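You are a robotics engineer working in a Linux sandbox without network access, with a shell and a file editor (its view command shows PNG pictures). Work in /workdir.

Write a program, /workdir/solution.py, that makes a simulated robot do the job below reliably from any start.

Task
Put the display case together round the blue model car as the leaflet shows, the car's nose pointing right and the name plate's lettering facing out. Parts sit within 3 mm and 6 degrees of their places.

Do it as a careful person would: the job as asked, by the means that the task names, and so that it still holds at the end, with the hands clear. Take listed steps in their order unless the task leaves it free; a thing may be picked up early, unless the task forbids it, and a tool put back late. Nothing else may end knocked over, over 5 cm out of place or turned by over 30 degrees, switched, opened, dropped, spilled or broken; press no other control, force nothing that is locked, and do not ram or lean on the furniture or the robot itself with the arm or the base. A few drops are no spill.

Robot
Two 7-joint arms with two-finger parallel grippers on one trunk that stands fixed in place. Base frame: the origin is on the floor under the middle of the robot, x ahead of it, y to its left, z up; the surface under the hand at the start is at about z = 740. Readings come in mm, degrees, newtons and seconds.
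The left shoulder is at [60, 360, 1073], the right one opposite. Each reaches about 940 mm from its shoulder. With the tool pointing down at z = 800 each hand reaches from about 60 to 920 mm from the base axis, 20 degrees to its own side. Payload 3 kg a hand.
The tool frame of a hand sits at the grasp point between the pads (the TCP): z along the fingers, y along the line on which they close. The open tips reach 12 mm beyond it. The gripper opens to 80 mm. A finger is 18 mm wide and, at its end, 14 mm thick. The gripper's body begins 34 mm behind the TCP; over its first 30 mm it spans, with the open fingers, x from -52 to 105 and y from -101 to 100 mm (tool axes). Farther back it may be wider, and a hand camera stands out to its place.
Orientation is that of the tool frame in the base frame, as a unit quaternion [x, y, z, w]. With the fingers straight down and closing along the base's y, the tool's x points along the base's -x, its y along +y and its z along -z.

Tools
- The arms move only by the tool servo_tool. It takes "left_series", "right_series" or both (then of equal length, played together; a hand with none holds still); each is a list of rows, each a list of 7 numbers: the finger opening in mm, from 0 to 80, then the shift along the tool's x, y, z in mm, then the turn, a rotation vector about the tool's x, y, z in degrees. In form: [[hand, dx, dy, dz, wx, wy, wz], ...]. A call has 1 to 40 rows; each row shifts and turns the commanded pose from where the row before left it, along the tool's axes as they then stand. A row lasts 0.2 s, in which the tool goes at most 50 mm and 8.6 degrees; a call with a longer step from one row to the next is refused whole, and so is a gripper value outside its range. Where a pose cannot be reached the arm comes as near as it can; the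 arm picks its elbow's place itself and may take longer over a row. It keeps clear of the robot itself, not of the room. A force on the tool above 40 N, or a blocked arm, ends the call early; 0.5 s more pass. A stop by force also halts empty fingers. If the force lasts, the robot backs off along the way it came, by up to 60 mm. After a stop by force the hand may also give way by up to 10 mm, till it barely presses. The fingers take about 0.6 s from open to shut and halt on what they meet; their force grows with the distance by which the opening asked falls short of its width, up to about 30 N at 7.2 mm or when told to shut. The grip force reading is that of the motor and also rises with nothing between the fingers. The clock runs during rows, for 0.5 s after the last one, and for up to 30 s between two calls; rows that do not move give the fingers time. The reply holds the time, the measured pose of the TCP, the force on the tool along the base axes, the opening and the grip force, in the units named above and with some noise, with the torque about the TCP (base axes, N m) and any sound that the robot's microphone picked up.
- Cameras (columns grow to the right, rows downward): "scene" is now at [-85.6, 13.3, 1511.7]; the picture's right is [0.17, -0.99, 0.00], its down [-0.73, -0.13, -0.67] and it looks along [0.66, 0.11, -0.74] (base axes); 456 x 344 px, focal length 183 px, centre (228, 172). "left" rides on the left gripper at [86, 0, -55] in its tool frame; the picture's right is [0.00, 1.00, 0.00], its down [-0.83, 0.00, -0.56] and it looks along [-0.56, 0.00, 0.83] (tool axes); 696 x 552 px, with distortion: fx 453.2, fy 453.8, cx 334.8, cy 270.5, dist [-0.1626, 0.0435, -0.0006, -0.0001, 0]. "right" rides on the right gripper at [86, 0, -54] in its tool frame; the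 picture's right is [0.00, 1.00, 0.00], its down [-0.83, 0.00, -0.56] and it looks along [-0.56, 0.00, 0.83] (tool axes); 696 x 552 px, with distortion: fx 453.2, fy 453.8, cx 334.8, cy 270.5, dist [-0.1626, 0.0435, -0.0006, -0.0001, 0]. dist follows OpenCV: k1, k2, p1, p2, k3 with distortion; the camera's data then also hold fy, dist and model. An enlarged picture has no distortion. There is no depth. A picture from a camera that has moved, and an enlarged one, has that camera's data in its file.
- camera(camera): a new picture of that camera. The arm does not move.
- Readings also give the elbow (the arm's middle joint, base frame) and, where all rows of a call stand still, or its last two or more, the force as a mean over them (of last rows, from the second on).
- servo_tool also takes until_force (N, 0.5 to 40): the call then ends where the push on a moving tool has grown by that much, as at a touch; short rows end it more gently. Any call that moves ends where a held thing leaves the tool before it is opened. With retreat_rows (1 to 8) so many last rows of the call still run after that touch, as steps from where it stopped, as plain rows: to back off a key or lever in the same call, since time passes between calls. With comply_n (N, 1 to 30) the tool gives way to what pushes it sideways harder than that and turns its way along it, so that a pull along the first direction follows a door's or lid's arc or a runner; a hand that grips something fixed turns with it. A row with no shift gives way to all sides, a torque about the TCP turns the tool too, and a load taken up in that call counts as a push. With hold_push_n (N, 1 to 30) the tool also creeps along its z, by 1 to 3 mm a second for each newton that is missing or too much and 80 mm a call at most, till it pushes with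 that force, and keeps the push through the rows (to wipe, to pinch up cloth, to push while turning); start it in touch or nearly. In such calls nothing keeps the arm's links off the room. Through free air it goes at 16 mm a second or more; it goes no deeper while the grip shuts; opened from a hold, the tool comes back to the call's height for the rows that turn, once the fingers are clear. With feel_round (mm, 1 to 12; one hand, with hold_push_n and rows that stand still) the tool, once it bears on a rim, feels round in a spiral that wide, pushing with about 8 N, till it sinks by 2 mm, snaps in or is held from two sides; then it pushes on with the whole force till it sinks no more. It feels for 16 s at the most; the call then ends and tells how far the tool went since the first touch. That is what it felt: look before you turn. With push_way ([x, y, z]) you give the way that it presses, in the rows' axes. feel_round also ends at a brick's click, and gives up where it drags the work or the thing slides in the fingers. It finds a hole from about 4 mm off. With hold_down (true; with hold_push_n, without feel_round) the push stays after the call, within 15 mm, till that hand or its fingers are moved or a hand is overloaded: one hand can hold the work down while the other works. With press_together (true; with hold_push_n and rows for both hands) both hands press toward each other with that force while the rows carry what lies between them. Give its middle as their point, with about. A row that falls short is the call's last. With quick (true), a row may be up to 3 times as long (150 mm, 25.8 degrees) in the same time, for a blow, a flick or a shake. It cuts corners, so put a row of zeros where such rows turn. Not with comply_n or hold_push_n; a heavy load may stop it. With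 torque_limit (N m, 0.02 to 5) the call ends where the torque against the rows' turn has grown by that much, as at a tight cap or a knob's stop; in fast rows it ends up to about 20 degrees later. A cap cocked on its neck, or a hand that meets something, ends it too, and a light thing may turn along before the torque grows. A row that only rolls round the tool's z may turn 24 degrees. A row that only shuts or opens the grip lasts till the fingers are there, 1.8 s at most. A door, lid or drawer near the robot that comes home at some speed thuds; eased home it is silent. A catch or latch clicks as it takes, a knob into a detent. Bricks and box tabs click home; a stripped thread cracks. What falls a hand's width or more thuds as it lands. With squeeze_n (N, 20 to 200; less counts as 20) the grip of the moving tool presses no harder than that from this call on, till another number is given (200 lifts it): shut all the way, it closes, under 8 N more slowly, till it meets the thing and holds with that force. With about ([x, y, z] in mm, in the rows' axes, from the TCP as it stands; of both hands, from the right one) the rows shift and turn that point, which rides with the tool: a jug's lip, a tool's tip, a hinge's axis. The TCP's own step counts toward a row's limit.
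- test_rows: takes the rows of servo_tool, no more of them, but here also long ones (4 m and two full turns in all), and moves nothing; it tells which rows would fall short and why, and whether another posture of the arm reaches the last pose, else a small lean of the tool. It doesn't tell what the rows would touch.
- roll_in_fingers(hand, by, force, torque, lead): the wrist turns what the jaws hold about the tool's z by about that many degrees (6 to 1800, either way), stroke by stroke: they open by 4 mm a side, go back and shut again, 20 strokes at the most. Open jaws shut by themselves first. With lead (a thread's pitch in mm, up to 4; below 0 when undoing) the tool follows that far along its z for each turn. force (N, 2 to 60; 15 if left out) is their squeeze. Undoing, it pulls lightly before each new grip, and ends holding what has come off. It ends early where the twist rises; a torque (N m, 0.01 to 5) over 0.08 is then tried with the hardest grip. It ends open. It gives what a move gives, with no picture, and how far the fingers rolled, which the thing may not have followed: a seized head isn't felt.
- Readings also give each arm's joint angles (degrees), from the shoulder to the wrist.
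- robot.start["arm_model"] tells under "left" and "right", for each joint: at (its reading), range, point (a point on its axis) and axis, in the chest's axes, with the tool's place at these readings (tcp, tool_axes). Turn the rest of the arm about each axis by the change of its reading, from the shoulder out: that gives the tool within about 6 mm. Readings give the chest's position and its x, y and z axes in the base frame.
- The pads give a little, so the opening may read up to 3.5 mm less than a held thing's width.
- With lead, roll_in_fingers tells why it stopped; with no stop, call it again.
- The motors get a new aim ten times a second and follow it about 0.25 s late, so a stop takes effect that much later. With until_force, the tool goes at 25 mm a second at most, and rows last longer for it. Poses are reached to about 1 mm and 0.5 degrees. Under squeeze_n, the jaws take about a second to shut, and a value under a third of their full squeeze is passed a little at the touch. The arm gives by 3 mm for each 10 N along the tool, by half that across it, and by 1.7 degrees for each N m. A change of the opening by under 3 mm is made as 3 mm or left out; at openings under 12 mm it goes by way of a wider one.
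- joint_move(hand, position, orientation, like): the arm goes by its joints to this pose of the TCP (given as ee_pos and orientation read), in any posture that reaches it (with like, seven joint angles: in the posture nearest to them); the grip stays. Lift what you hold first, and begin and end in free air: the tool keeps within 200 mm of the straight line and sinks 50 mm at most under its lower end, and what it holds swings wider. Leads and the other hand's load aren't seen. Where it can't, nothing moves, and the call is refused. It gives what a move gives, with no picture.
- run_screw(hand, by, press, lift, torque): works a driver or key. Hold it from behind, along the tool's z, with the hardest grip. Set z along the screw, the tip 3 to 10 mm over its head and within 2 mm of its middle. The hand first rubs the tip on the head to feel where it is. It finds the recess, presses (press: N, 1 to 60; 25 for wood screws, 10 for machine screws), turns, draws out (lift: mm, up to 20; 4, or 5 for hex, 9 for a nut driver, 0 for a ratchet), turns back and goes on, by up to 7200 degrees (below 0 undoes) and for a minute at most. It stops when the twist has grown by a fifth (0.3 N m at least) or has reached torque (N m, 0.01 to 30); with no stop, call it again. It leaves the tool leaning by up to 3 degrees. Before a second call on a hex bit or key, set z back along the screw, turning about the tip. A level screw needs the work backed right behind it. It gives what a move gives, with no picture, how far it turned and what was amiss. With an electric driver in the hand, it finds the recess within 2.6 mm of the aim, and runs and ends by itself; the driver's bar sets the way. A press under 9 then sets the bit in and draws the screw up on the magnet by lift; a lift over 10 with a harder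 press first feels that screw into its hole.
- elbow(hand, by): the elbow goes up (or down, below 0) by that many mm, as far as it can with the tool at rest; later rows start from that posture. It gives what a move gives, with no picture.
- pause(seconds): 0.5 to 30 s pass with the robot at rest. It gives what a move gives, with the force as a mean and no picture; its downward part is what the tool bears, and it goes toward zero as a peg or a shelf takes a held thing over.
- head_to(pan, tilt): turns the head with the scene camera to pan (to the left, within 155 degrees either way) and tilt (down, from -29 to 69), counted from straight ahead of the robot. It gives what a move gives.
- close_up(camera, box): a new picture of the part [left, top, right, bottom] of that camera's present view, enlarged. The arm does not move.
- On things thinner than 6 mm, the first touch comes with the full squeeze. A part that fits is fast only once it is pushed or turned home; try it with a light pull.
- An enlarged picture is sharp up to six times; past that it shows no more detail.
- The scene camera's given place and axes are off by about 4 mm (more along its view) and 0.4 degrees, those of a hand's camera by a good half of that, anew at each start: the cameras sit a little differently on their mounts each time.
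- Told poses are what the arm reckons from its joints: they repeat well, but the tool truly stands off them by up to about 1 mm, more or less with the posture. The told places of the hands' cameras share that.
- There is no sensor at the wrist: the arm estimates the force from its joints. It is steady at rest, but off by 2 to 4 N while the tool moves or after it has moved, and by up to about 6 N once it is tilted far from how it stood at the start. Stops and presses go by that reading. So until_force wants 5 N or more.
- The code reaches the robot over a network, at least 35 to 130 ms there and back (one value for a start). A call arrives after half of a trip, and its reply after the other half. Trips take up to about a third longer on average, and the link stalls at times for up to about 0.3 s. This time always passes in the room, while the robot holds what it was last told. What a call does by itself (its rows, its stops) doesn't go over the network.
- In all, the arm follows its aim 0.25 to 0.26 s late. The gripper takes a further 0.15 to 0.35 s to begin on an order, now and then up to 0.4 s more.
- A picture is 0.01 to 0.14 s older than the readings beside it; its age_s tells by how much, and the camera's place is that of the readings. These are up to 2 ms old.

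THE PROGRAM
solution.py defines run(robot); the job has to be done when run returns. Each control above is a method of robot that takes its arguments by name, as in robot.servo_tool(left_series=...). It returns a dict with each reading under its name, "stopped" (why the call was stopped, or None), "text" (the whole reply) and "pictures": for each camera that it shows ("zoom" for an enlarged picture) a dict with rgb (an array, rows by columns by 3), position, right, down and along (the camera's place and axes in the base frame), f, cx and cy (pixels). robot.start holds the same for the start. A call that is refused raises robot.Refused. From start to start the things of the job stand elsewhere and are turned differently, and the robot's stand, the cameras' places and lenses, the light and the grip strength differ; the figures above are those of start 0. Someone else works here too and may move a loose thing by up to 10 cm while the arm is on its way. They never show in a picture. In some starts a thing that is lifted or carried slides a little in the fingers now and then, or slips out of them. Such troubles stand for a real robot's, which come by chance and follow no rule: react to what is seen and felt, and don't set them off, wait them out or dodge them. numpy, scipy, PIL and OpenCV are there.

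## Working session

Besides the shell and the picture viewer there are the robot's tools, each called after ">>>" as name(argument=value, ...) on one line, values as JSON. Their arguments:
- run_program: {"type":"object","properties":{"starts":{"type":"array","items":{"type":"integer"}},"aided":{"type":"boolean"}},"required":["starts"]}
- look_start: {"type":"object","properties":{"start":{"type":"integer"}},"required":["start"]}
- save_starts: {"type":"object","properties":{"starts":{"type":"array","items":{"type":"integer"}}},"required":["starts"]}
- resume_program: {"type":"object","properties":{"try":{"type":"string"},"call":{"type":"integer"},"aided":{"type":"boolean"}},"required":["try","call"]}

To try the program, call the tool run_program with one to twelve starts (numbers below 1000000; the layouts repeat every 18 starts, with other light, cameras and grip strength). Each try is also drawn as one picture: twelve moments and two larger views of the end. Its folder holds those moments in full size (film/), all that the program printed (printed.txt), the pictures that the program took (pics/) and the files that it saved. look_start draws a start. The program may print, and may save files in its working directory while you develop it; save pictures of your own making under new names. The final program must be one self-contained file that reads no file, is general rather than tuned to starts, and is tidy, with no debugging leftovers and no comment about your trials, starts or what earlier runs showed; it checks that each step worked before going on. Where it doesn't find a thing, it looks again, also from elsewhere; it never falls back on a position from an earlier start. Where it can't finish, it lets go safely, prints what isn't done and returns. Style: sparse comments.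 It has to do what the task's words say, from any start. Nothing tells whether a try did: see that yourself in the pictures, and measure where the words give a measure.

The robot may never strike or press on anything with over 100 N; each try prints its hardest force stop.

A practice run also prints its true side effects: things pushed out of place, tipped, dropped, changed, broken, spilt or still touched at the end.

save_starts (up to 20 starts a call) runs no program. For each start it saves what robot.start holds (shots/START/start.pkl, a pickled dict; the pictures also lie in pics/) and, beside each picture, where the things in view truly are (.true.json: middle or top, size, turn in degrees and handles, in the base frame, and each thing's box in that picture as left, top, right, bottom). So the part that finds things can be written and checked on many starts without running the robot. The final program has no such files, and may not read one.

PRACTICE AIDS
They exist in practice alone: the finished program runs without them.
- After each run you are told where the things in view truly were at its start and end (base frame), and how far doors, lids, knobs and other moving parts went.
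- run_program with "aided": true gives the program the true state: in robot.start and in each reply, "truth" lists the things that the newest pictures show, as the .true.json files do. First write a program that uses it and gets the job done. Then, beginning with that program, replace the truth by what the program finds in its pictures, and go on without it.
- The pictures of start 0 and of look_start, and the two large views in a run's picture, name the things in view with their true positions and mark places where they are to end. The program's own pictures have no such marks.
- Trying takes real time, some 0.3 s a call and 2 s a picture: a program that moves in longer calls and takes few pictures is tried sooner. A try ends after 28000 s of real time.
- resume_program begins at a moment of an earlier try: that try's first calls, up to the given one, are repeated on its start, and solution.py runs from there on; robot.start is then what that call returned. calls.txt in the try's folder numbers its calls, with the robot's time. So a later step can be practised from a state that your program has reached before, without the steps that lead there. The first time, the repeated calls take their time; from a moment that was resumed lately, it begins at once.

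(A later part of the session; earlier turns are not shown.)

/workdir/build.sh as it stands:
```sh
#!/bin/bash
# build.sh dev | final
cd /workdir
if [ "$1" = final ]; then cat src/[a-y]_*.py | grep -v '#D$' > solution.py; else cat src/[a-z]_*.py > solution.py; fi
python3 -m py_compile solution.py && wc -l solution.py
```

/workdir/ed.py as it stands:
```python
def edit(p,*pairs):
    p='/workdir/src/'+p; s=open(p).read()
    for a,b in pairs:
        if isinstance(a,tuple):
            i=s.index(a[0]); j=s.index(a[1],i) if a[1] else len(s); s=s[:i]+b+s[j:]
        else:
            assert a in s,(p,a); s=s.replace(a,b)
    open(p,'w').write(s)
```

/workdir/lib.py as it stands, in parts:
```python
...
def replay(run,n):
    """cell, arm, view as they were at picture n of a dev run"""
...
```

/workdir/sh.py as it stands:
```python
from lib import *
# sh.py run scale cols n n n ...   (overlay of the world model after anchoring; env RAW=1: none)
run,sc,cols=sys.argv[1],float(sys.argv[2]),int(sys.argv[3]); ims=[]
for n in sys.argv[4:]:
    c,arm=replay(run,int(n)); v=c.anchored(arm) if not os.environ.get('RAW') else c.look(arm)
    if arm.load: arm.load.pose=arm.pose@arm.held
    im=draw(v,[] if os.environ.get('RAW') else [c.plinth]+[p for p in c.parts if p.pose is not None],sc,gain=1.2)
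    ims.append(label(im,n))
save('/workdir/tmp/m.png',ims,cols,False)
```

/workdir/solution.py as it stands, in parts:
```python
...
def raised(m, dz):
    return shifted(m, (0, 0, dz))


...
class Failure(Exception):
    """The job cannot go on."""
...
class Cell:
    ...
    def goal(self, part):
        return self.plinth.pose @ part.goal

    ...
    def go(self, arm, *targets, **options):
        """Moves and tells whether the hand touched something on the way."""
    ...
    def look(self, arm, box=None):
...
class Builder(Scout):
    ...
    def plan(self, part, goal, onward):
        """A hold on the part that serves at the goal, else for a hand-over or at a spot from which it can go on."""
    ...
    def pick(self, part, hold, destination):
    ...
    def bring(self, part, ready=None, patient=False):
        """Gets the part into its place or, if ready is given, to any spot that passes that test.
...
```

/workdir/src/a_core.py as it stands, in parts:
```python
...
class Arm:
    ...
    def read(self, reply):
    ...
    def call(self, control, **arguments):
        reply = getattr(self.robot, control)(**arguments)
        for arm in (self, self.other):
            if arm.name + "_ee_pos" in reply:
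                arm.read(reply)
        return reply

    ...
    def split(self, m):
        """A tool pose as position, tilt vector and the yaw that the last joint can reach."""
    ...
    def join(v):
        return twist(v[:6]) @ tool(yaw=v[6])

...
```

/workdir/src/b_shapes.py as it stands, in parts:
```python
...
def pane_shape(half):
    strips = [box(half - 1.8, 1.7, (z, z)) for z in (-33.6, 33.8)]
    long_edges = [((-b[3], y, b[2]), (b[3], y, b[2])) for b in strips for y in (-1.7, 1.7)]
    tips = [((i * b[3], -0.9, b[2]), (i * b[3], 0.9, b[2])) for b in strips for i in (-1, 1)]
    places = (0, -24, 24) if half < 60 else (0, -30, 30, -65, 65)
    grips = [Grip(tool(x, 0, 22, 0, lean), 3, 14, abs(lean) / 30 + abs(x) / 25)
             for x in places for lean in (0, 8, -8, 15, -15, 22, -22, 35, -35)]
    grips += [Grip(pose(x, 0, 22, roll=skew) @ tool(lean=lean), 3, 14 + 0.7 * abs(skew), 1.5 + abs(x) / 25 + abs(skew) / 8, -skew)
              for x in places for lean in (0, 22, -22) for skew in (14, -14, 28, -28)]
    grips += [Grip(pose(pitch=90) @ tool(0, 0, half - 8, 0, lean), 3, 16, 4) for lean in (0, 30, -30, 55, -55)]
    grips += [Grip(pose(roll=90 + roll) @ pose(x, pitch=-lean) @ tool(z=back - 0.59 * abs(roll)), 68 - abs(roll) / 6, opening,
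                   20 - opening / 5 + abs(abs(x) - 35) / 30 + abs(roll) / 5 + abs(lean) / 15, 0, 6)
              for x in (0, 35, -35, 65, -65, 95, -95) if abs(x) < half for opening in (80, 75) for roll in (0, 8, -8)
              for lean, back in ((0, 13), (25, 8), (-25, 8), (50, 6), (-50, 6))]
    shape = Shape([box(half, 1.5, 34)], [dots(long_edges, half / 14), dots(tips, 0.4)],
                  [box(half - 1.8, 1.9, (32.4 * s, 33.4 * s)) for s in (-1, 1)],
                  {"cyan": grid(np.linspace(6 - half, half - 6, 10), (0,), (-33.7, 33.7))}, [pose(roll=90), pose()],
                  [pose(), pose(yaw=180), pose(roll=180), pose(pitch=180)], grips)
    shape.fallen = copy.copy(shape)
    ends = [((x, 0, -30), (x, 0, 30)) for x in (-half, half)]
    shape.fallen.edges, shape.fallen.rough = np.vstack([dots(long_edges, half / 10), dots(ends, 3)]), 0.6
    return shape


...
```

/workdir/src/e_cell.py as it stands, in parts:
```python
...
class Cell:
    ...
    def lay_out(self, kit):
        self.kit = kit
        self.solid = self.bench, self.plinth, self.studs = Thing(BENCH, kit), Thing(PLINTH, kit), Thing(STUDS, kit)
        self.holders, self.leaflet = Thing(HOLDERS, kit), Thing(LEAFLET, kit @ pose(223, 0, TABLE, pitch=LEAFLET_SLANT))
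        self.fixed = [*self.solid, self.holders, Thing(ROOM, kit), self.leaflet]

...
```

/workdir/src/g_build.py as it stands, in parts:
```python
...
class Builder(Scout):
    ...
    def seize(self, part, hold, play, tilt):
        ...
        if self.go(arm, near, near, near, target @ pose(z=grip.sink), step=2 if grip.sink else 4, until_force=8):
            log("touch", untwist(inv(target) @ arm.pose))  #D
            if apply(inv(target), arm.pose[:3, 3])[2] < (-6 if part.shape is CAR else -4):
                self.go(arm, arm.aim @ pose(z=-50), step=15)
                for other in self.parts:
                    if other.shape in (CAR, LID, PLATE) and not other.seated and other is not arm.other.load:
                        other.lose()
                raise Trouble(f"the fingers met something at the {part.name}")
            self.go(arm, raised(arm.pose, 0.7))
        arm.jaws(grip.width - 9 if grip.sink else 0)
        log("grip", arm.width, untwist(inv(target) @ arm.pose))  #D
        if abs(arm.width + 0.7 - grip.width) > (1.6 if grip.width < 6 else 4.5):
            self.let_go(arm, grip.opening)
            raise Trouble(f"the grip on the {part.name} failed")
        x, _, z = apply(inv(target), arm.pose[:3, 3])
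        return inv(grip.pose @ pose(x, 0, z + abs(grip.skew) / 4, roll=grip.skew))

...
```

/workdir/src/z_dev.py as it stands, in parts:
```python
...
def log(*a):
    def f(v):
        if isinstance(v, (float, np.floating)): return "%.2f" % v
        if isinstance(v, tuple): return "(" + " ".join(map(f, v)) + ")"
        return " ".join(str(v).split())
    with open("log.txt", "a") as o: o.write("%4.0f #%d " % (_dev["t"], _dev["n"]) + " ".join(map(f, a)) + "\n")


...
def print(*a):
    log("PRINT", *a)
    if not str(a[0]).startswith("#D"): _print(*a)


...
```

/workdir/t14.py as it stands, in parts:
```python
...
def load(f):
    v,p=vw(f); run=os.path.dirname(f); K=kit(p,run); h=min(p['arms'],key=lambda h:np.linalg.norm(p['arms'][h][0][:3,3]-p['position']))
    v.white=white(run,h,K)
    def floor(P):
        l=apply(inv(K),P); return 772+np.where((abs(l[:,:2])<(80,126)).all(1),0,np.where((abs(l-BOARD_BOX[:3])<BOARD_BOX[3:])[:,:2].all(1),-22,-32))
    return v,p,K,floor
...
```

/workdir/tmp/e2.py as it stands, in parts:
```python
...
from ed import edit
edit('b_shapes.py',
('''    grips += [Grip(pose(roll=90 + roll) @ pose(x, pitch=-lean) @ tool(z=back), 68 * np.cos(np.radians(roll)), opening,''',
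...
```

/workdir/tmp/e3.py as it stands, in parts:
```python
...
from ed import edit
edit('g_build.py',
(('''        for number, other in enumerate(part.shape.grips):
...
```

View /workdir/runs/036_start18/film.png

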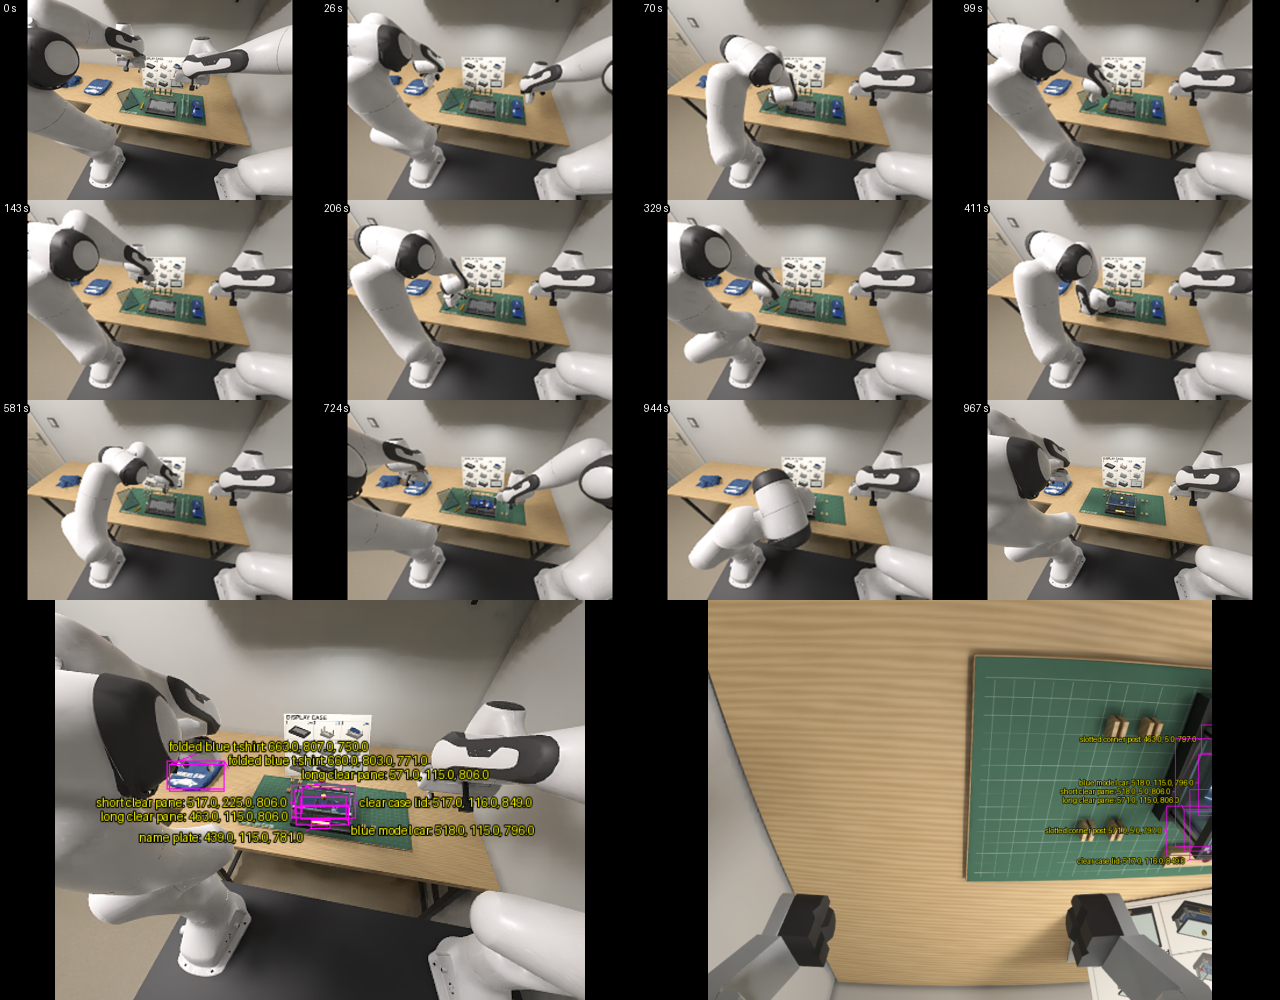

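```bash
cd /workdir && awk '$1>=555 && $1<=582' runs/036_start26/log.txt | cut -c1-330; echo; awk '$1>=196 && $1<=240' runs/036_start19/log.txt | cut -c1-200; echo; awk '$1>=425 && $1<=480' runs/036_start24/log.txt | cut -c1-200 | grep -v anchor
```

```text
 555 #112 anchor left 707 0.56 [-0.18 -0.48 -0.04 -0.22 0.15 -0.18] [0.09 0.21 0.24]
 559 #113 anchor left 421 0.62 [-0.2 -0.02 -0.53 0.06 0.22 -0.23] [0.22 0.16 0.35]
 565 #114 anchor left 217 0.77 [ 0.34 -0.44 -0.12 -0.1 -0.16 -0.18] [0.73 0.51 0.64]
 569 #115 anchor left 0 0.00 [0. 0. 0. 0. 0. 0.] [1.8 1.8 1.5]
 569 #115 pick lid left 240 [0.82] [-1.02 0.08 -0.02 0.33 -0.18 -0.14]
 570 #116 pick lid left 402 [0.81 0.73] [-0. -0.05 0.09 -0.08 0. 0. ]
 574 #116 !! servo_tool left stopped in row 1 (left hand): the force on the tool passed its limit at 40 N (the readings are from after the stop); the commanded pose is now the measured one [] [500. 309.9 774.9] [ 8. 21. 0.4 147.6 15.2 8.7 76.2]
 574 #116 grip 22.80 [ 0.18 0.8 0.11 -0.27 -0.05 -0.1 ]

 196 #42 anchor left 493 0.74 [-0.33 0.02 -1.04 0.02 0.17 -0.07] [0.11 0.15 0.36]
 199 #43 anchor left 60 0.81 [ 0.05 -0. 0. 0. 0. -0.02] [0.12 1.8 1.5 ]
 199 #43 pick corner post left 98 [0.85] [-0.42 0.24 -0.48 -0.01 -0.02 -0.06]
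 200 #44 pick corner post left 192 [0.85 0.82] [ 0.09 0.04 -0.39 -0.01 -0.04 -0.12]
 204 #44 grip 13.90 [-0.3 -0.16 -0.65 -0.12 -0.28 0. ]
 210 #45 anchor left 194 0.83 [-0.12 -0.23 -0.76 -0.05 -0.05 -0.09] [0.3 0.14 0.57]
 210 #45 inspect corner post 112 [0.67] [ 0.33 -0.09 0.09 -0. 0.22 -0.07] [0. 0. 0.] 
 212 #46 anchor left 172 0.85 [ 0.12 -1.07 0.06 0.01 0.06 -0.01] [0.32 0.15 0.58]
 212 #46 inspect corner post 109 [0.65] [ 0.17 -0.21 -0.04 -0.05 0.14 -0.08] [0. 0. 0.] 
 213 #46 hover [0.27 0.27 0.65]
 215 #46 down True 14.39 [-0.26 0.58 14.39 0.2 0.12 0.26] [-0.1 0.2 0.9]
 216 #46 PRINT the corner post did not go home
 217 #46 follow right 15 -7.89 10.46 1 [ 12.4 -26.1 0.9 152.8 0.2 53.4 13. ]
 218 #46 !! joint_move right None [] [ 429.6 -273.2 1022.6] [ 2.5 -26.6 10.8 152.8 5.7 53.7 8.6]
 223 #47 anchor left 199 0.83 [-0.2 0.03 -0.81 -0.03 0.03 -0.02] [0.3 0.14 0.55]
 223 #48 anchor right 697 0.63 [-0.3 0.88 0.34 0.08 -0.18 -0.11] [0.18 0.65 0.51]
 223 #48 inspect corner post 206 [0.67 0.62] [-0.04 0.29 0.05 0.05 -0.05 0.04] [0.06 0.07 0.35] 
 226 #49 anchor left 180 0.83 [ 0.16 0.32 0.17 0.02 0.06 -0.04] [0.31 0.13 0.55]
 226 #50 anchor right 660 0.64 [ 0.01 0.28 -0.31 0.04 -0.05 -0.01] [0.18 0.66 0.52]
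 226 #50 inspect corner post 205 [0.65 0.56] [-0.52 0.2 0.77 -0.07 0.05 -0.13] [0.16 0.07 0.18] 
 228 #50 hover [0.73 1.27 0.17]
 229 #50 hover [0.09 0.46 0.17]
 232 #50 down True -0.39 [ 0.5 0.11 -0.39 -0.04 -0.06 0.21] [-0.5 1.1 2. ]
 237 #51 anchor left 332 0.79 [ 0.07 -0.24 0.09 0.02 -0.08 -0.05] [0.24 0.11 0.34]
 237 #51 check 98 0.82 [-0.38 0.19 0.55 -0.02 -0.11 -0.13] 0.70
 237 #51 plan car right 0.31 0.00 [ 531.57 -265.59 780.36 4.14 -3.48 0. 46.71] [ -2. 0. 12. 0. 0. 180.]

 446 #82 pick long pane right 88 [0.84] [ 0.11 -0.16 0.11 -0.25 -0.01 -0.07]
 448 #83 pick long pane right 147 [0.86 0.67] [ 0.06 0.48 -0.27 -0.01 -0.04 0.04]
 452 #83 grip 3.10 [ 0.32 0.27 0.65 0.11 -0.01 -0.22]
 462 #87 inspect long pane 144 [0.68 0.62 0.92 0.55] [ 0.36 -0.82 22.88 0.82 0.16 0.14] [ 0.03 -0.27 0.04] SLID
 464 #91 inspect long pane 141 [0.74 0.7 0.92 0.62] [ 0.51 0.43 0.66 -0.04 0.2 0.04] [-0.08 -0.5 0.18] 
 466 #91 hover [0.54 0.22 0.22]
 473 #91 down True -0.01 [-0.09 -0.12 -0.01 0.08 0.07 -0.1 ] [ 0. 1.8 -0.8]
 478 #92 check 50 0.86 [-0.39 0. -0.56 0.07 -0.12 -0.16] 0.68
 478 #92 plan long pane right 0.85 0.00 [ 540.23 -200.36 806.07 -0. -0. -0. -0.04] [ 0. 0. 22. 0. 0. 0.]
```

```bash
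cd /workdir && cat > tmp/nat.py <<'E'
import glob,re,numpy as np
n=0;carries=0
for d in sorted(glob.glob('/workdir/runs/0[1-9]*')):
    try: T=open(d+'/log.txt').read()
    except: continue
    if 'INJECT' in T or ' plan ' not in T: continue
    n+=1; L=T.split('\n'); 
    for i,l in enumerate(L):
        w=l.split()
        if len(w)<4: continue
        if w[2]=='plan':
            name=' '.join(w[3:5]); at=np.array([float(x) for x in re.findall(r'-?\d+\.\d*',l[l.index('['):])[:3]])
        if w[2]=='grip': t=float(w[0]); carries+=1
        if 'slipped from' in l:
            p=L[i-1]; m=re.search(r'\] \[ ?([-\d. ]+)\] \[',p) if 'left the tool' in p else None
            pos=np.array([float(x) for x in m.group(1).split()]) if m else None
            print(d.split('/')[-1],name,'dt',float(w[0])-t,'shift',None if pos is None else (pos-at).round())
print(n,'starts',carries,'carries')
E
python tmp/nat.py
```

```text
029_start4 short pane dt 3.0 shift [ -0.  -1. 141.]
031_start4 corner post dt 2.0 shift [ 0.  1. 31.]
031_start6 short pane dt 4.0 shift [-96. -54. 141.]
031_start7 car right dt 8.0 shift [ -17. -112.   91.]
032_start6 corner post dt 2.0 shift [-1.  0. 30.]
032_start6 corner post dt 3.0 shift [-12.  -6. 132.]
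036_start18 name plate dt 3.0 shift [-22. -13.  70.]
036_start22 long pane dt 2.0 shift [-0. -1. 30.]
036_start24 car right dt 3.0 shift [  2.  -2. 125.]
036_start24 car right dt 4.0 shift [ -4.  66. 138.]
036_start24 long pane dt 1.0 shift [ 1.  1. 30.]
036_start24 lid left dt 4.0 shift [-19.  19. 131.]
35 starts 369 carries
```

```bash
cd /workdir && for f in runs/03[345]*/log.txt; do awk -v f=$(basename $(dirname $f)) '/ plan .* pane/{p=$0; c=$8} / grip /{if(c>3.9 && p!=""){print f, p; print "      ",$0; p=""; n=2; next}} n>0 && /PRINT|pick|!! servo/{print "          ",$0; n--}' $f; done | cut -c1-190 | head -60
```

```text
034_start10 1039 #187 plan short pane right 2.22 5.60 [723.89 -75.03 770.09 -0.31 -7.19 -0. 89.93] [-35. -0. 8.28 98. 0. -0. ]
       1069 #192 grip 24.50 [ 0.17 -8.03 -14.43 -0.08 -0.18 0.56]
           1074 #192 PRINT the grip on the short pane failed
           1428 #240 PRINT no clear way for the right hand
034_start8 2181 #264 plan long pane right 0.65 6.20 [ 563.55 -194.31 810.2 15.85 22.22 0. 3.4 ] [-35.09 10.33 6.77 -27.65 -21.56 -5.38]
       2216 #269 grip 18.40 [ 0.54 0.93 -2.01 -0.41 -0.16 -0.33]
           2220 #269 PRINT the grip on the long pane failed
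           2291 #281 pick long pane right 66 [0.59] [ 1.68 2.11 0.27 -2.84 -0.26 0.28]
034_start8 2264 #277 plan long pane right 0.44 6.20 [ 624.71 -196.12 810.02 12.22 22.14 0. 2.41] [ 20.54 10.33 29.25 -27.65 -21.56 -5.38]
       2301 #282 grip 19.60 [-0.05 0.35 -0.29 -0.51 0.04 -0.01]
           2304 #282 PRINT the grip on the long pane failed
           2382 #294 pick long pane right 42 [0.6] [-0.04 0.39 -0.27 0.01 0. -0.33]
034_start8 2356 #290 plan long pane right 0.99 5.00 [ 723.89 -278.85 765.44 0.02 -0.04 0. 0.1 ] [65. 0. 13. 90. 0. -0.]
       2390 #295 grip 0.00 [-0.48 0.54 1.9 0.03 -0.05 -0.22]
           2393 #295 PRINT the grip on the long pane failed
           2451 #305 pick long pane right 88 [0.84] [ 0.32 0.47 -0.31 -0.2 -0.09 -0.13]
034_start8 2926 #381 plan long pane right 1.04 5.00 [ 723.99 -287.37 765.22 -0.01 -0.03 -0. -0.2 ] [65. 0. 13. 90. 0. -0.]
       2948 #386 grip 0.00 [-0.22 0.74 1.83 0. 0.06 -0.1 ]
           2952 #386 PRINT the grip on the long pane failed
           3003 #396 pick long pane right 71 [0.59] [ 0.05 1.91 1.16 1.78 0.14 -0.04]
035_start13  496 #85 plan long pane right 1.10 6.00 [440.77 -43.68 755.04 -0.01 -0.01 -0. 89.72] [-95. 0. 13. 90. 0. -0.]
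        523 #90 grip 67.20 [-0.87 -0.11 0.19 0.07 -0.04 0.35]
            538 #92 pick long pane left 51 [0.67] [ 1.37 -1.38 -0.49 -1.27 -0.87 0.38]
            540 #93 pick long pane left 118 [0.7 0.62] [ 0.29 -0.31 -0.65 0.42 -0.47 0.49]
035_start13  802 #131 plan short pane right 1.42 4.00 [ 642.18 -165.26 765.19 -0.01 0.01 0. 97.86] [-35. -0. 13. 90. 0. -0.]
        824 #136 grip 67.00 [-0.48 -0.46 2.72 -0.03 -0.03 0.12]
            841 #138 pick short pane left 106 [0.71] [ 5.97 0.76 -1.82 0.31 0.58 0.18]
            843 #139 pick short pane left 220 [0.7 0.69] [ 0.07 -0.4 -0.19 -0.07 0.63 -0.32]
035_start3  534 #90 plan long pane left 1.11 6.00 [440.39 13.78 754.91 -0.02 -0.01 -0. -89.07] [-95. 0. 13. 90. 0. -0.]
        563 #95 grip 67.10 [-0.11 0.2 0.72 -0.06 0.09 0.02]
            576 #97 pick long pane right 49 [0.81] [-0.64 3.84 -1.11 0.31 -0.49 0.13]
            577 #98 pick long pane right 100 [0.81 0.9 ] [-0.05 0.26 -0.23 0.14 0.07 0.08]
```

```bash
cd /workdir && cat > res.py <<'E'


# dev: go on from the state of an earlier try
def _resume(self):
    import glob
    folder = glob.glob("/workdir/runs/" + _FROM[0])[0]
    for n in range(1, _FROM[1] + 1):
        d = pickle.load(open(f"{folder}/v{n:03d}.pkl", "rb"))
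        arm = self.arms[d["arm"] == "right"]
        arm.mount, arm.white = d["mount"], d["white"]
    self.lay_out(d["kit"])
    self.plinth.pose = self.studs.pose = d["plinth"]
    for arm in self.arms:
        arm.camera = arm.camera @ arm.mount
    for p, (m, s) in zip(self.parts, d["parts"]):
        p.pose, p.seated = m, s
    self.arms[0].call("pause", seconds=0.5)
    for arm in self.arms:
        arm.aim, arm.grip = arm.pose, 80.0
    _then(self)


_init = Builder.__init__


def _initing(self, robot, parts):
    robot.start = pickle.load(open(f"/workdir/shots/{_FROM[2]}/start.pkl", "rb"))
    _init(self, robot, parts)


Builder.__init__, Builder.assemble = _initing, _resume
E
ls shots | tr '\n' ' '; grep -n " 30[0-9]\.[0-9] s\| 31[0-9]\.[0-9] s" runs/035_start13/calls.txt | tr '\n' ';'; grep -n " 34[0-9]\.[0-9] s" runs/035_start3/calls.txt | tr '\n' ';'; sed -n 122,126p runs/035_start13/log.txt | cut -c1-200
```

```text
0 1 10 11 12 13 14 15 16 17 2 3 4 5 6 7 8 9 223:223 301.1 s test_rows;224:224 305.5 s servo_tool;225:225 305.6 s camera;226:226 307.8 s test_rows;227:227 311.4 s servo_tool;228:228 311.4 s camera;229:229 311.7 s test_rows;230:230 315.2 s servo_tool;231:231 315.3 s camera;232:232 315.5 s test_rows;250:250 340.3 s test_rows;251:251 343.6 s servo_tool;252:252 343.7 s camera;253:253 345.9 s test_rows;254:254 347.9 s servo_tool;255:255 347.9 s camera;256:256 348.1 s test_rows; 306 #62 anchor right 271 0.74 [ 1.3 0.18 -0.63 -0.02 0.08 -0.15] [0.45 0.11 0.47]
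 306 #62 recognise long pane ([0.58 0.55 0.64 0.64 0.66] 0.88 0.88 0.00) [105.26 -54.77 -8.25 53.33 -53.15 -78.21]
 306 #62 FOUND long pane [105. -55. -8.] tilt 69 true 111 err [ 0.7 0. -0.3]
 306 #62 plan long pane right 0.85 0.00 [ 640.27 -150.15 805.91 -0. -0. -0. -0.05] [ 0. 0. 22. 0. 0. 0.]
 311 #63 anchor right 709 0.75 [ 1.1 -0.35 -0.59 0.03 0.12 -0.15] [0.12 0.16 0.24]
```

```bash
cd /workdir && cat > tmp/e1.py <<'E'
from ed import edit
edit('b_shapes.py',('for roll in (0, 8, -8)\n','for roll in (0, 8, -8, 16, -16)\n'))
E
python tmp/e1.py; F=tmp/lane.pkl python t34.py 0 1 3 5; ./build.sh dev; cat res.py >> solution.py; cat >> solution.py <<'E'
_FROM = ("035_start13", 63, 13)
def _then(self):
    part = self.parts[5]
    self.pick(part, *self.plan(part, self.goal(part), lambda s: True))
    arm = next(a for a in self.arms if a.load)
    self.look(arm)
    self.bring(part)
    raise Failure("end")
E
```

```text
0 3 5 [103. -45.  -6.  60. -49. -73.] gaps {'bench': -0.9, 'plinth': 0.3, 'studs': 4.6, 'holders': 2.4, 'corner post': 6.5, 'car': 6.9} 79
    right 0.91 0.6 bench 9.2 80 [  2.   3.   0. -83.]
    right 0.91 0.7 bench 10.2 75 [  2.   3.   0. -83.]
    right 0.95 -1.7 bench 8.6 75 [  1.  11.   0. -83.]
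1 13 5 [105. -55.  -8.  53. -53. -78.] gaps {'bench': -0.3, 'plinth': -0.1, 'holders': 4.6, 'corner post': 2.1} 57
    right 0.92 0.2 bench 10.2 75 [ 0.  5.  0. 90.]
    right 0.92 -0.0 bench 9.2 80 [ 0.  5.  0. 90.]
    right 0.98 0.2 bench 10.2 75 [  0.   5.   0. -90.]
3 3 6 [-117.  -22.  -22.   79.  -79.  -63.] gaps {'bench': 0.6, 'plinth': 2.6, 'name plate': 4.4} 391
    right 0.74 -11.3 plinth 6.0 80 [  0. -13.   0.  89.]
    left 0.61 -11.3 plinth 6.0 80 [  0. -13.   0. -91.]
    left 0.64 -11.4 bench 8.6 75 [ -0. -21.  -0. -91.]
5 13 6 [-129.    5.  -23.   75.  -79.  -68.] gaps {'bench': -0.3, 'plinth': 8.1, 'name plate': -3.5} 464
    left 0.61 -0.0 plinth 5.0 75 [  0. -10.   0. -94.]
    right 0.68 -0.0 plinth 5.0 75 [  0. -10.   0.  86.]
    left 0.64 -0.3 bench 6.0 75 [  0. -10.   0. -94.]
1940 solution.py
```

>>> resume_program(try="035_start13", call=225, aided=true)

```text
start 13: the program ran to its end; ended at 308 s after 2 calls; force stops 0; side effects: none; picture: runs/037_start13/film.png
truly, at the start (base frame, mm): slotted corner post middle [765.0, 155.0, 793.0], turned -90.0 degrees; slotted corner post middle [765.0, 105.0, 793.0], turned -90.0 degrees; slotted corner post middle [765.0, 55.0, 793.0], turned -90.0 degrees; slotted corner post middle [765.0, 5.0, 793.0], turned -90.0 degrees; blue model car middle [620.0, -302.0, 770.0], turned -165.0 degrees; long clear pane middle [640.0, -110.0, 784.0], turned 0.0 degrees; long clear pane middle [640.0, -150.0, 784.0], turned 0.0 degrees; short clear pane middle [752.0, 250.0, 784.0], turned 0.0 degrees; short clear pane middle [752.0, 210.0, 784.0], turned 0.0 degrees; clear case lid middle [688.0, 402.0, 766.0], turned 2.0 degrees; name plate middle [519.0, 229.0, 759.0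], turned 171.0 degrees; case plinth middle [607.0, 65.0, 765.0], turned -90.0 degrees; display case project board middle [660.0, 55.0, 754.0], turned -90.0 degrees
truly, at the end (base frame, mm): slotted corner post middle [671.0, 175.0, 797.0], turned 0.0 degrees; slotted corner post middle [563.0, 175.0, 797.0], turned 0.0 degrees; slotted corner post middle [563.0, -45.0, 797.0], turned -90.0 degrees; slotted corner post middle [671.0, -45.0, 797.0], turned 0.0 degrees; blue model car middle [617.0, 66.0, 796.0], turned -90.0 degrees; long clear pane middle [712.0, 10.0, 764.0], turned 90.0 degrees; long clear pane middle [640.0, -150.0, 784.0], turned 0.0 degrees; short clear pane middle [752.0, 250.0, 784.0], turned 0.0 degrees; short clear pane middle [752.0, 210.0, 784.0], turned 0.0 degrees; clear case lid middle [688.0, 402.0, 766.0], turned 2.0 degrees; name plate middle [519.0, 229.0, 759.0], turned 171.0 degrees; display case project board middle [660.0, 55.0, 754.0], turned -90.0 degrees; case plinth middle [607.0, 65.0, 765.0], turned -90.0 degrees; display case leaflet middle [973.0, 113.0, 873.0], turned -83.0 degrees
CRASH
```

```bash
cd /workdir && tail -3 runs/037_start13/log.txt | cut -c1-200; cat > tmp/e1.py <<'E'
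from ed import edit
edit('b_shapes.py',('back - 0.59 * abs(roll)','back - abs(roll) / 2'))
E
python tmp/e1.py; F=tmp/lane.pkl python t34.py 0 1 ; cat > tmp/then.py <<'E'
_FROM = ("035_start13", 63, 13)
def _then(self):
    part = self.parts[5]
    self.pick(part, *self.plan(part, self.goal(part), lambda s: True))
    arm = next(a for a in self.arms if a.load)
    self.look(arm)
    self.bring(part)
    raise Failure("end")
E
./build.sh dev; cat res.py tmp/then.py >> solution.py
```

```text
    ~~~~~~~~~^^^^^^^^^^^^^^^^^^^^^^^^^^^^^^^^^^^^^^^^^^^^^^^^^^^^^^^^^
TypeError: Value after * must be an iterable, not NoneType
 307 #0 END elbow None cpu 1.24
0 3 5 [103. -45.  -6.  60. -49. -73.] gaps {'bench': -0.9, 'plinth': 0.3, 'studs': 4.6, 'holders': 2.4, 'corner post': 6.5, 'car': 6.9} 79
    right 0.91 2.0 bench 9.2 80 [  2.   3.   0. -83.]
    right 0.91 2.1 bench 10.2 75 [  2.   3.   0. -83.]
    right 0.95 -1.0 bench 8.6 75 [  1.  11.   0. -83.]
1 13 5 [105. -55.  -8.  53. -53. -78.] gaps {'bench': -0.3, 'plinth': -0.1, 'holders': 4.6, 'corner post': 2.1} 57
    right 0.92 1.4 bench 9.2 80 [ 0.  5.  0. 90.]
    right 0.92 1.6 bench 10.2 75 [ 0.  5.  0. 90.]
    right 0.98 1.4 bench 9.2 80 [  0.   5.   0. -90.]
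1940 solution.py
```

>>> resume_program(try="035_start13", call=225, aided=true)

```text
start 13: the program ran to its end; ended at 340 s after 23 calls; force stops 0; side effects: none; picture: runs/038_start13/film.png
truly, at the start (base frame, mm): slotted corner post middle [765.0, 155.0, 793.0], turned -90.0 degrees; slotted corner post middle [765.0, 105.0, 793.0], turned -90.0 degrees; slotted corner post middle [765.0, 55.0, 793.0], turned -90.0 degrees; slotted corner post middle [765.0, 5.0, 793.0], turned -90.0 degrees; blue model car middle [620.0, -302.0, 770.0], turned -165.0 degrees; long clear pane middle [640.0, -110.0, 784.0], turned 0.0 degrees; long clear pane middle [640.0, -150.0, 784.0], turned 0.0 degrees; short clear pane middle [752.0, 250.0, 784.0], turned 0.0 degrees; short clear pane middle [752.0, 210.0, 784.0], turned 0.0 degrees; clear case lid middle [688.0, 402.0, 766.0], turned 2.0 degrees; name plate middle [519.0, 229.0, 759.0], turned 171.0 degrees; case plinth middle [607.0, 65.0, 765.0], turned -90.0 degrees; display case project board middle [660.0, 55.0, 754.0], turned -90.0 degrees
truly, at the end (base frame, mm): slotted corner post middle [671.0, 175.0, 797.0], turned 0.0 degrees; slotted corner post middle [563.0, 175.0, 797.0], turned 0.0 degrees; slotted corner post middle [563.0, -45.0, 797.0], turned -90.0 degrees; slotted corner post middle [671.0, -45.0, 797.0], turned 0.0 degrees; blue model car middle [617.0, 66.0, 796.0], turned -90.0 degrees; long clear pane middle [717.0, 11.0, 763.0], turned 91.0 degrees; long clear pane middle [640.0, -150.0, 784.0], turned 0.0 degrees; short clear pane middle [752.0, 250.0, 784.0], turned 0.0 degrees; short clear pane middle [752.0, 210.0, 784.0], turned 0.0 degrees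; clear case lid middle [688.0, 402.0, 766.0], turned 2.0 degrees; name plate middle [519.0, 229.0, 759.0], turned 171.0 degrees
Stopped: the grip on the long pane failed
Not done: long pane, long pane, short pane, short pane, lid, name plate
```

```bash
cd /workdir && cut -c1-220 runs/038_start13/log.txt; ls runs/038_start13/film; RAW=1 python sh.py 038_start13 1 2 4 5
```

```text
 307 #0 plan long pane right 2.71 9.20 [713.05 -84.99 768.41 0.14 5.46 0. 89.94] [-95. 0. 5. 74. 0. -0.]
 311 #1 anchor right 679 0.68 [ 1.63 0.01 -0.36 0.06 0.05 -0.12] [0.09 0.18 0.19]
 314 #2 anchor right 625 0.77 [ 1.02 -0.68 -0.27 -0.05 0.02 -0.16] [0.08 0.1 0.24]
 317 #3 anchor right 533 0.72 [ 0.13 -0.02 -0.34 -0.07 -0.05 -0.14] [0.07 0.08 0.18]
 323 #4 anchor right 199 0.75 [ 0.99 -0.28 -0.24 0.09 0.02 -0.15] [0.2 0.4 0.51]
 323 #4 pick long pane right 82 [0.75] [-0.12 1.59 0.1 0.11 -0.03 -0.03]
 325 #5 pick long pane right 134 [0.75 0.83] [-0.03 0.04 0.07 -0.03 -0.03 -0.01]
 329 #5 touch [ 0.06 -0.24 0.89 0.08 0.01 -0. ]
 331 #5 grip 55.90 [-0.56 0.1 -2.69 0.4 0.01 -0.17]
 335 #5 PRINT Stopped: the grip on the long pane failed
 340 #5 PRINT Not done: long pane, long pane, short pane, short pane, lid, name plate
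 340 #5 END elbow -360.10 cpu 2.03
00_306s.png
01_306s.png
02_323s.png
03_323s.png
04_323s.png
05_323s.png
06_340s.png
07_340s.png
08_340s.png
09_340s.png
10_340s.png
11_340s.png
```

View /workdir/tmp/m.png

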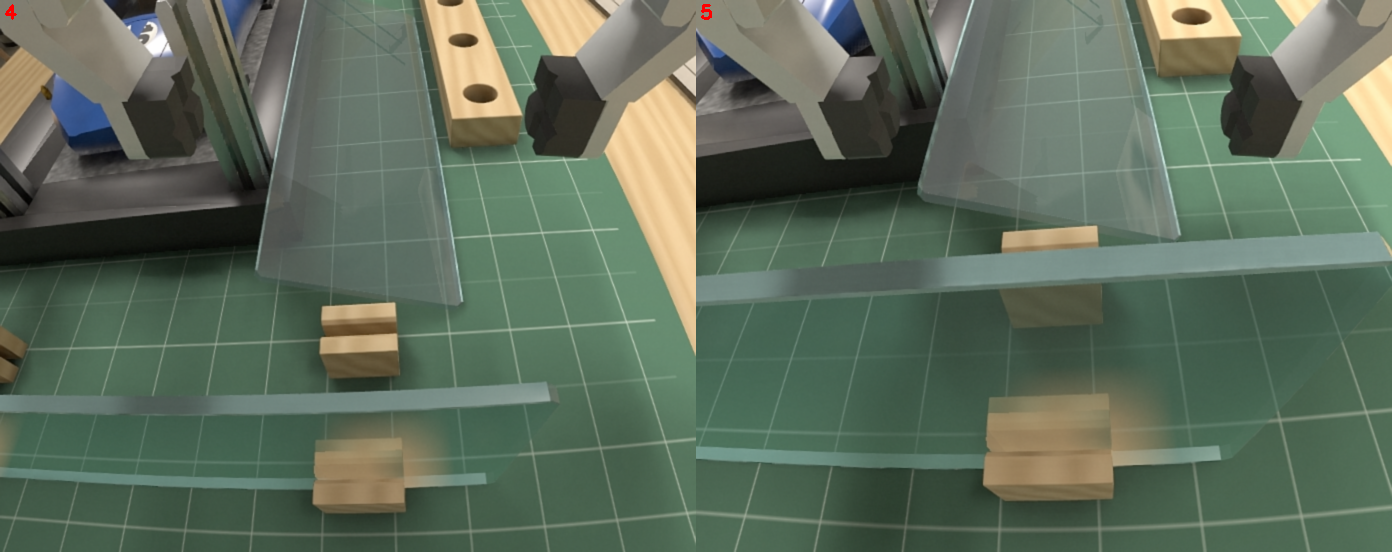

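```bash
cd /workdir && cat > tmp/e1.py <<'E'
from ed import edit
edit('g_build.py',('self.go(arm, raised(arm.pose, 0.7))','self.go(arm, raised(arm.pose, -1 if grip.sink else 0.7))'))
E
python tmp/e1.py; ./build.sh dev; cat res.py tmp/then.py >> solution.py
```

```text
1940 solution.py
```

>>> resume_program(try="035_start13", call=225)

```text
start 13: the program ran to its end; ended at 394 s after 58 calls; force stops 0; side effects: none; picture: runs/039_start13/film.png
truly, at the start (base frame, mm): slotted corner post middle [765.0, 155.0, 793.0], turned -90.0 degrees; slotted corner post middle [765.0, 105.0, 793.0], turned -90.0 degrees; slotted corner post middle [765.0, 55.0, 793.0], turned -90.0 degrees; slotted corner post middle [765.0, 5.0, 793.0], turned -90.0 degrees; blue model car middle [620.0, -302.0, 770.0], turned -165.0 degrees; long clear pane middle [640.0, -110.0, 784.0], turned 0.0 degrees; long clear pane middle [640.0, -150.0, 784.0], turned 0.0 degrees; short clear pane middle [752.0, 250.0, 784.0], turned 0.0 degrees; short clear pane middle [752.0, 210.0, 784.0], turned 0.0 degrees; clear case lid middle [688.0, 402.0, 766.0], turned 2.0 degrees; name plate middle [519.0, 229.0, 759.0], turned 171.0 degrees; case plinth middle [607.0, 65.0, 765.0], turned -90.0 degrees; display case project board middle [660.0, 55.0, 754.0], turned -90.0 degrees
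truly, at the end (base frame, mm): slotted corner post middle [671.0, 175.0, 797.0], turned 0.0 degrees; slotted corner post middle [563.0, 175.0, 797.0], turned 0.0 degrees; slotted corner post middle [563.0, -45.0, 797.0], turned -90.0 degrees; slotted corner post middle [671.0, -45.0, 797.0], turned 0.0 degrees; blue model car middle [617.0, 66.0, 796.0], turned -90.0 degrees; long clear pane middle [671.0, 64.0, 806.0], turned 90.0 degrees; long clear pane middle [640.0, -150.0, 784.0], turned 0.0 degrees; short clear pane middle [752.0, 250.0, 784.0], turned 0.0 degrees; short clear pane middle [752.0, 210.0, 784.0], turned 0.0 degrees; clear case lid middle [688.0, 402.0, 766.0], turned 2.0 degrees; name plate middle [519.0, 229.0, 759.0], turned 171.0 degrees
Stopped: end
Not done: long pane, short pane, short pane, lid, name plate
```

```bash
cd /workdir && grep -v anchor runs/039_start13/log.txt | cut -c1-220
```

```text
 307 #0 plan long pane right 2.71 9.20 [713.05 -84.99 768.41 0.14 5.46 0. 89.94] [-95. 0. 5. 74. 0. -0.]
 323 #4 pick long pane right 82 [0.74] [-0.09 1.5 0.13 0.13 0.03 -0.03]
 325 #5 pick long pane right 135 [0.75 0.83] [-0.06 0.07 -0.03 -0.02 0.03 -0.03]
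 329 #5 touch [-0.24 -0.27 0.82 0.17 -0.14 -0.17]
 331 #5 grip 65.60 [-0.14 -0.22 1.33 -0.16 -0.15 -0.09]
 333 #6 follow right 19 -106.47 10.83 2 [ 15.2 52.1 9.4 80.1 -6.2 53.4 -64.7]
 335 #6 !! joint_move right None [] [714. -83.3 797. ] [ 28.3 51.8 -7.7 80.2 10.8 53.5 -73.5]
 341 #6 meeting right [482.69 -10.25 950.51 53.8 13.87 0. 169.95] [397.31 10.25 993.32 -53.8 13.87 0. 10.05] [ 3.7 11.8 24.1 131.2 72.4 52.6 -197.9] 31.89
 346 #8 pick long pane left 49 [0.64] [-0.23 -2.11 -0.54 0.17 -0.85 0.03]
 348 #9 pick long pane left 91 [0.64 0.58] [-0.1 -0.35 -0.34 0.06 -0.15 0.19]
 352 #9 grip 3.00 [-0.28 0.27 -0.27 -0.09 0.05 -0.15]
 373 #13 inspect long pane 125 [0.72 0.77 0.8 0.97] [-0.22 -0.72 -0.78 -0.08 0.42 -0.09] [ 0.19 -0.06 0.67] 
 376 #13 hover [0.61 0.27 1.2 ]
 382 #13 down True 0.28 [ 0.14 0.56 0.28 0.22 0.07 -0.05] [1.4 0.5 1.7]
 387 #14 check 50 0.93 [-0.26 -0. -0.55 -0.09 -0.09 -0.06] 0.61
 387 #14 PRINT Stopped: end
 394 #14 PRINT Not done: long pane, short pane, short pane, lid, name plate
 394 #14 END elbow -339.10 cpu 4.72
```

```bash
cd /workdir; grep -v anchor runs/035_start7/log.txt | awk '$1>=425 && $1<=620' | cut -c1-200 | head -40
```

```text
 431 #79 inspect long pane 162 [0.55 0.46 0.82 0.65] [-0.57 -0.44 -0.13 -0.1 0.01 -0.24] [0.31 0.76 0.46] 
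 434 #79 hover [0.11 0.5 0.4 ]
 441 #79 down True 0.18 [-0.37 -0.8 0.18 0.09 0.12 -0.03] [-0.1 -0.1 -0.3]
 446 #80 check 50 0.92 [ 0.24 0. -0.48 0.19 0.09 -0. ] 0.53
 446 #80 plan long pane right 0.88 0.00 [490.58 -98.91 806.62 0. -0. 0. 0.13] [ 0. 0. 22. 0. 0. 0.]
 470 #84 pick long pane right 72 [0.79] [ 0.3 0.43 -0.37 0. -0.02 -0. ]
 472 #85 pick long pane right 114 [0.79 0.7 ] [ 0.05 -0.23 -0.27 0.02 -0.03 -0. ]
 475 #85 grip 3.00 [ 0.09 0.05 0.67 0.18 -0.06 0.1 ]
 484 #85 PRINT INJECT long pane 19 [412.5 115.5 927.9]
 484 #85 PRINT the long pane slipped from the fingers
 497 #88 trace long pane 0.70 [-38.11 -2.14 39.38 -16.8 27.73 -89.76]
 497 #88 follow right 6 -41.80 5.59 2 [ -15.4 19.9 46.7 117.5 -18.9 50.4 -138.4]
 503 #88 !! joint_move right None [] [570.3 -77.6 957.8] [ 4.1 15.3 25.8 118. -8.7 48.9 -145.2]
 505 #89 recognise long pane ([0.25 0.4 0.55 0.9 ] 0.95 0.43 0.00) [-46.13 -1.91 39.02 -25.31 30.34 -93.06]
 516 #90 recognise long pane ([0.66 0.55 0.13 0.73 0.37] 0.23 0.36 0.06) [-14.94 -0.15 1.21 -66.35 73.65 -73.63]
 521 #91 recognise long pane ([0.55 0.54 0.21 0.48 0.48] 0.21 0.32 0.06) [-14.34 3.98 1.28 -66.38 73.61 -73.6 ]
 521 #91 FOUND long pane [-14. 4. 1.] tilt 90 true 17 err [ 21.7 -0. -31.1]
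 521 #91 PRINT FAILURE no way to take hold of the long pane
 521 #91 plan short pane left 0.75 0.00 [601.75 261.35 806.62 0. -0. 0. 0.13] [ 0. 0. 22. 0. 0. 0.]
 542 #95 pick short pane left 68 [0.76] [ 0.16 -0.27 -0.51 0.04 -0.09 -0.05]
 544 #96 pick short pane left 136 [0.75 0.66] [ 0.12 0.19 0.2 0.04 -0.06 -0.01]
 548 #96 grip 3.00 [ 0.16 0.24 0.23 0.17 -0.38 0.2 ]
 554 #96 follow right 11 -4.12 20.63 1 [ -3.4 -27. 16.7 153. 9.4 53.5 6. ]
 555 #96 !! joint_move right None [] [ 429.4 -272.5 1020.4] [-13.7 -28.9 26.8 152.7 15.6 54.7 1. ]
 559 #100 inspect short pane 189 [0.73 0.51 0.7 0.82] [-0.44 -0.25 0.49 -0.09 0.5 0.06] [0.84 0.06 0.95] 
 563 #100 hover [0.3 0.8 0.82]
 564 #100 hover [0.19 0.8 0.52]
 564 #100 hover [0.18 0.53 0.62]
 570 #100 down True 0.29 [ 1.22 0.09 0.29 0.25 -0. -0.07] [ 1. -0.2 2.7]
 575 #101 check 52 0.93 [ 0. -0.08 -0.51 0.02 -0.06 -0.02] 0.51
 575 #101 plan short pane left 0.16 0.00 [601.65 301.35 806.62 0. -0. 0. 0.13] [ 0. 0. 22. 0. 0. 0.]
 592 #105 pick short pane left 68 [0.75] [ 0.15 -0.57 -0.68 0.04 -0.03 -0.05]
 594 #106 pick short pane left 136 [0.75 0.65] [ 0.27 -0.05 -0.14 0.05 -0. -0. ]
 599 #106 grip 3.00 [ 0.36 -0.01 0.14 -0.16 0.11 -0.16]
 608 #110 inspect short pane 187 [0.78 0.6 0.85 0.58] [-0.29 -0.07 0.11 -0.09 -0.05 -0.05] [-0.28 0.28 0.24] 
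 612 #110 hover [0.43 0.46 0.67]
 618 #110 down True 0.33 [ 0.46 0.57 0.33 -0.17 -0.16 -0.19] [-1.1 0. 0.8]
```

```bash
cd /workdir && RAW=1 python sh.py 035_start7 0.9 2 88 89 90 91; python - <<'E'
from lib import *
c,arm=replay('035_start7',91)
for t in c.d['truth']:
    if 'long' in t['name']: print({k:t[k] for k in t if k!='box'}, np.array(t['centre'])-c.kit[:3,3])
E
```

```text
{'name': 'long clear pane', 'centre': [522.0, 115.0, 806.0], 'size': [213.0, 3.0, 68.0], 'yaw': 90.0, 'tilt': 0, 'foot_top_z': [772.0, 840.0]} [64.92 -1.02 33.38]
{'name': 'long clear pane', 'centre': [421.0, 120.0, 805.0], 'size': [213.0, 3.0, 68.0], 'yaw': 84.0, 'tilt': 17, 'foot_top_z': [772.0, 838.0]} [-36.08   3.98  32.38]
```

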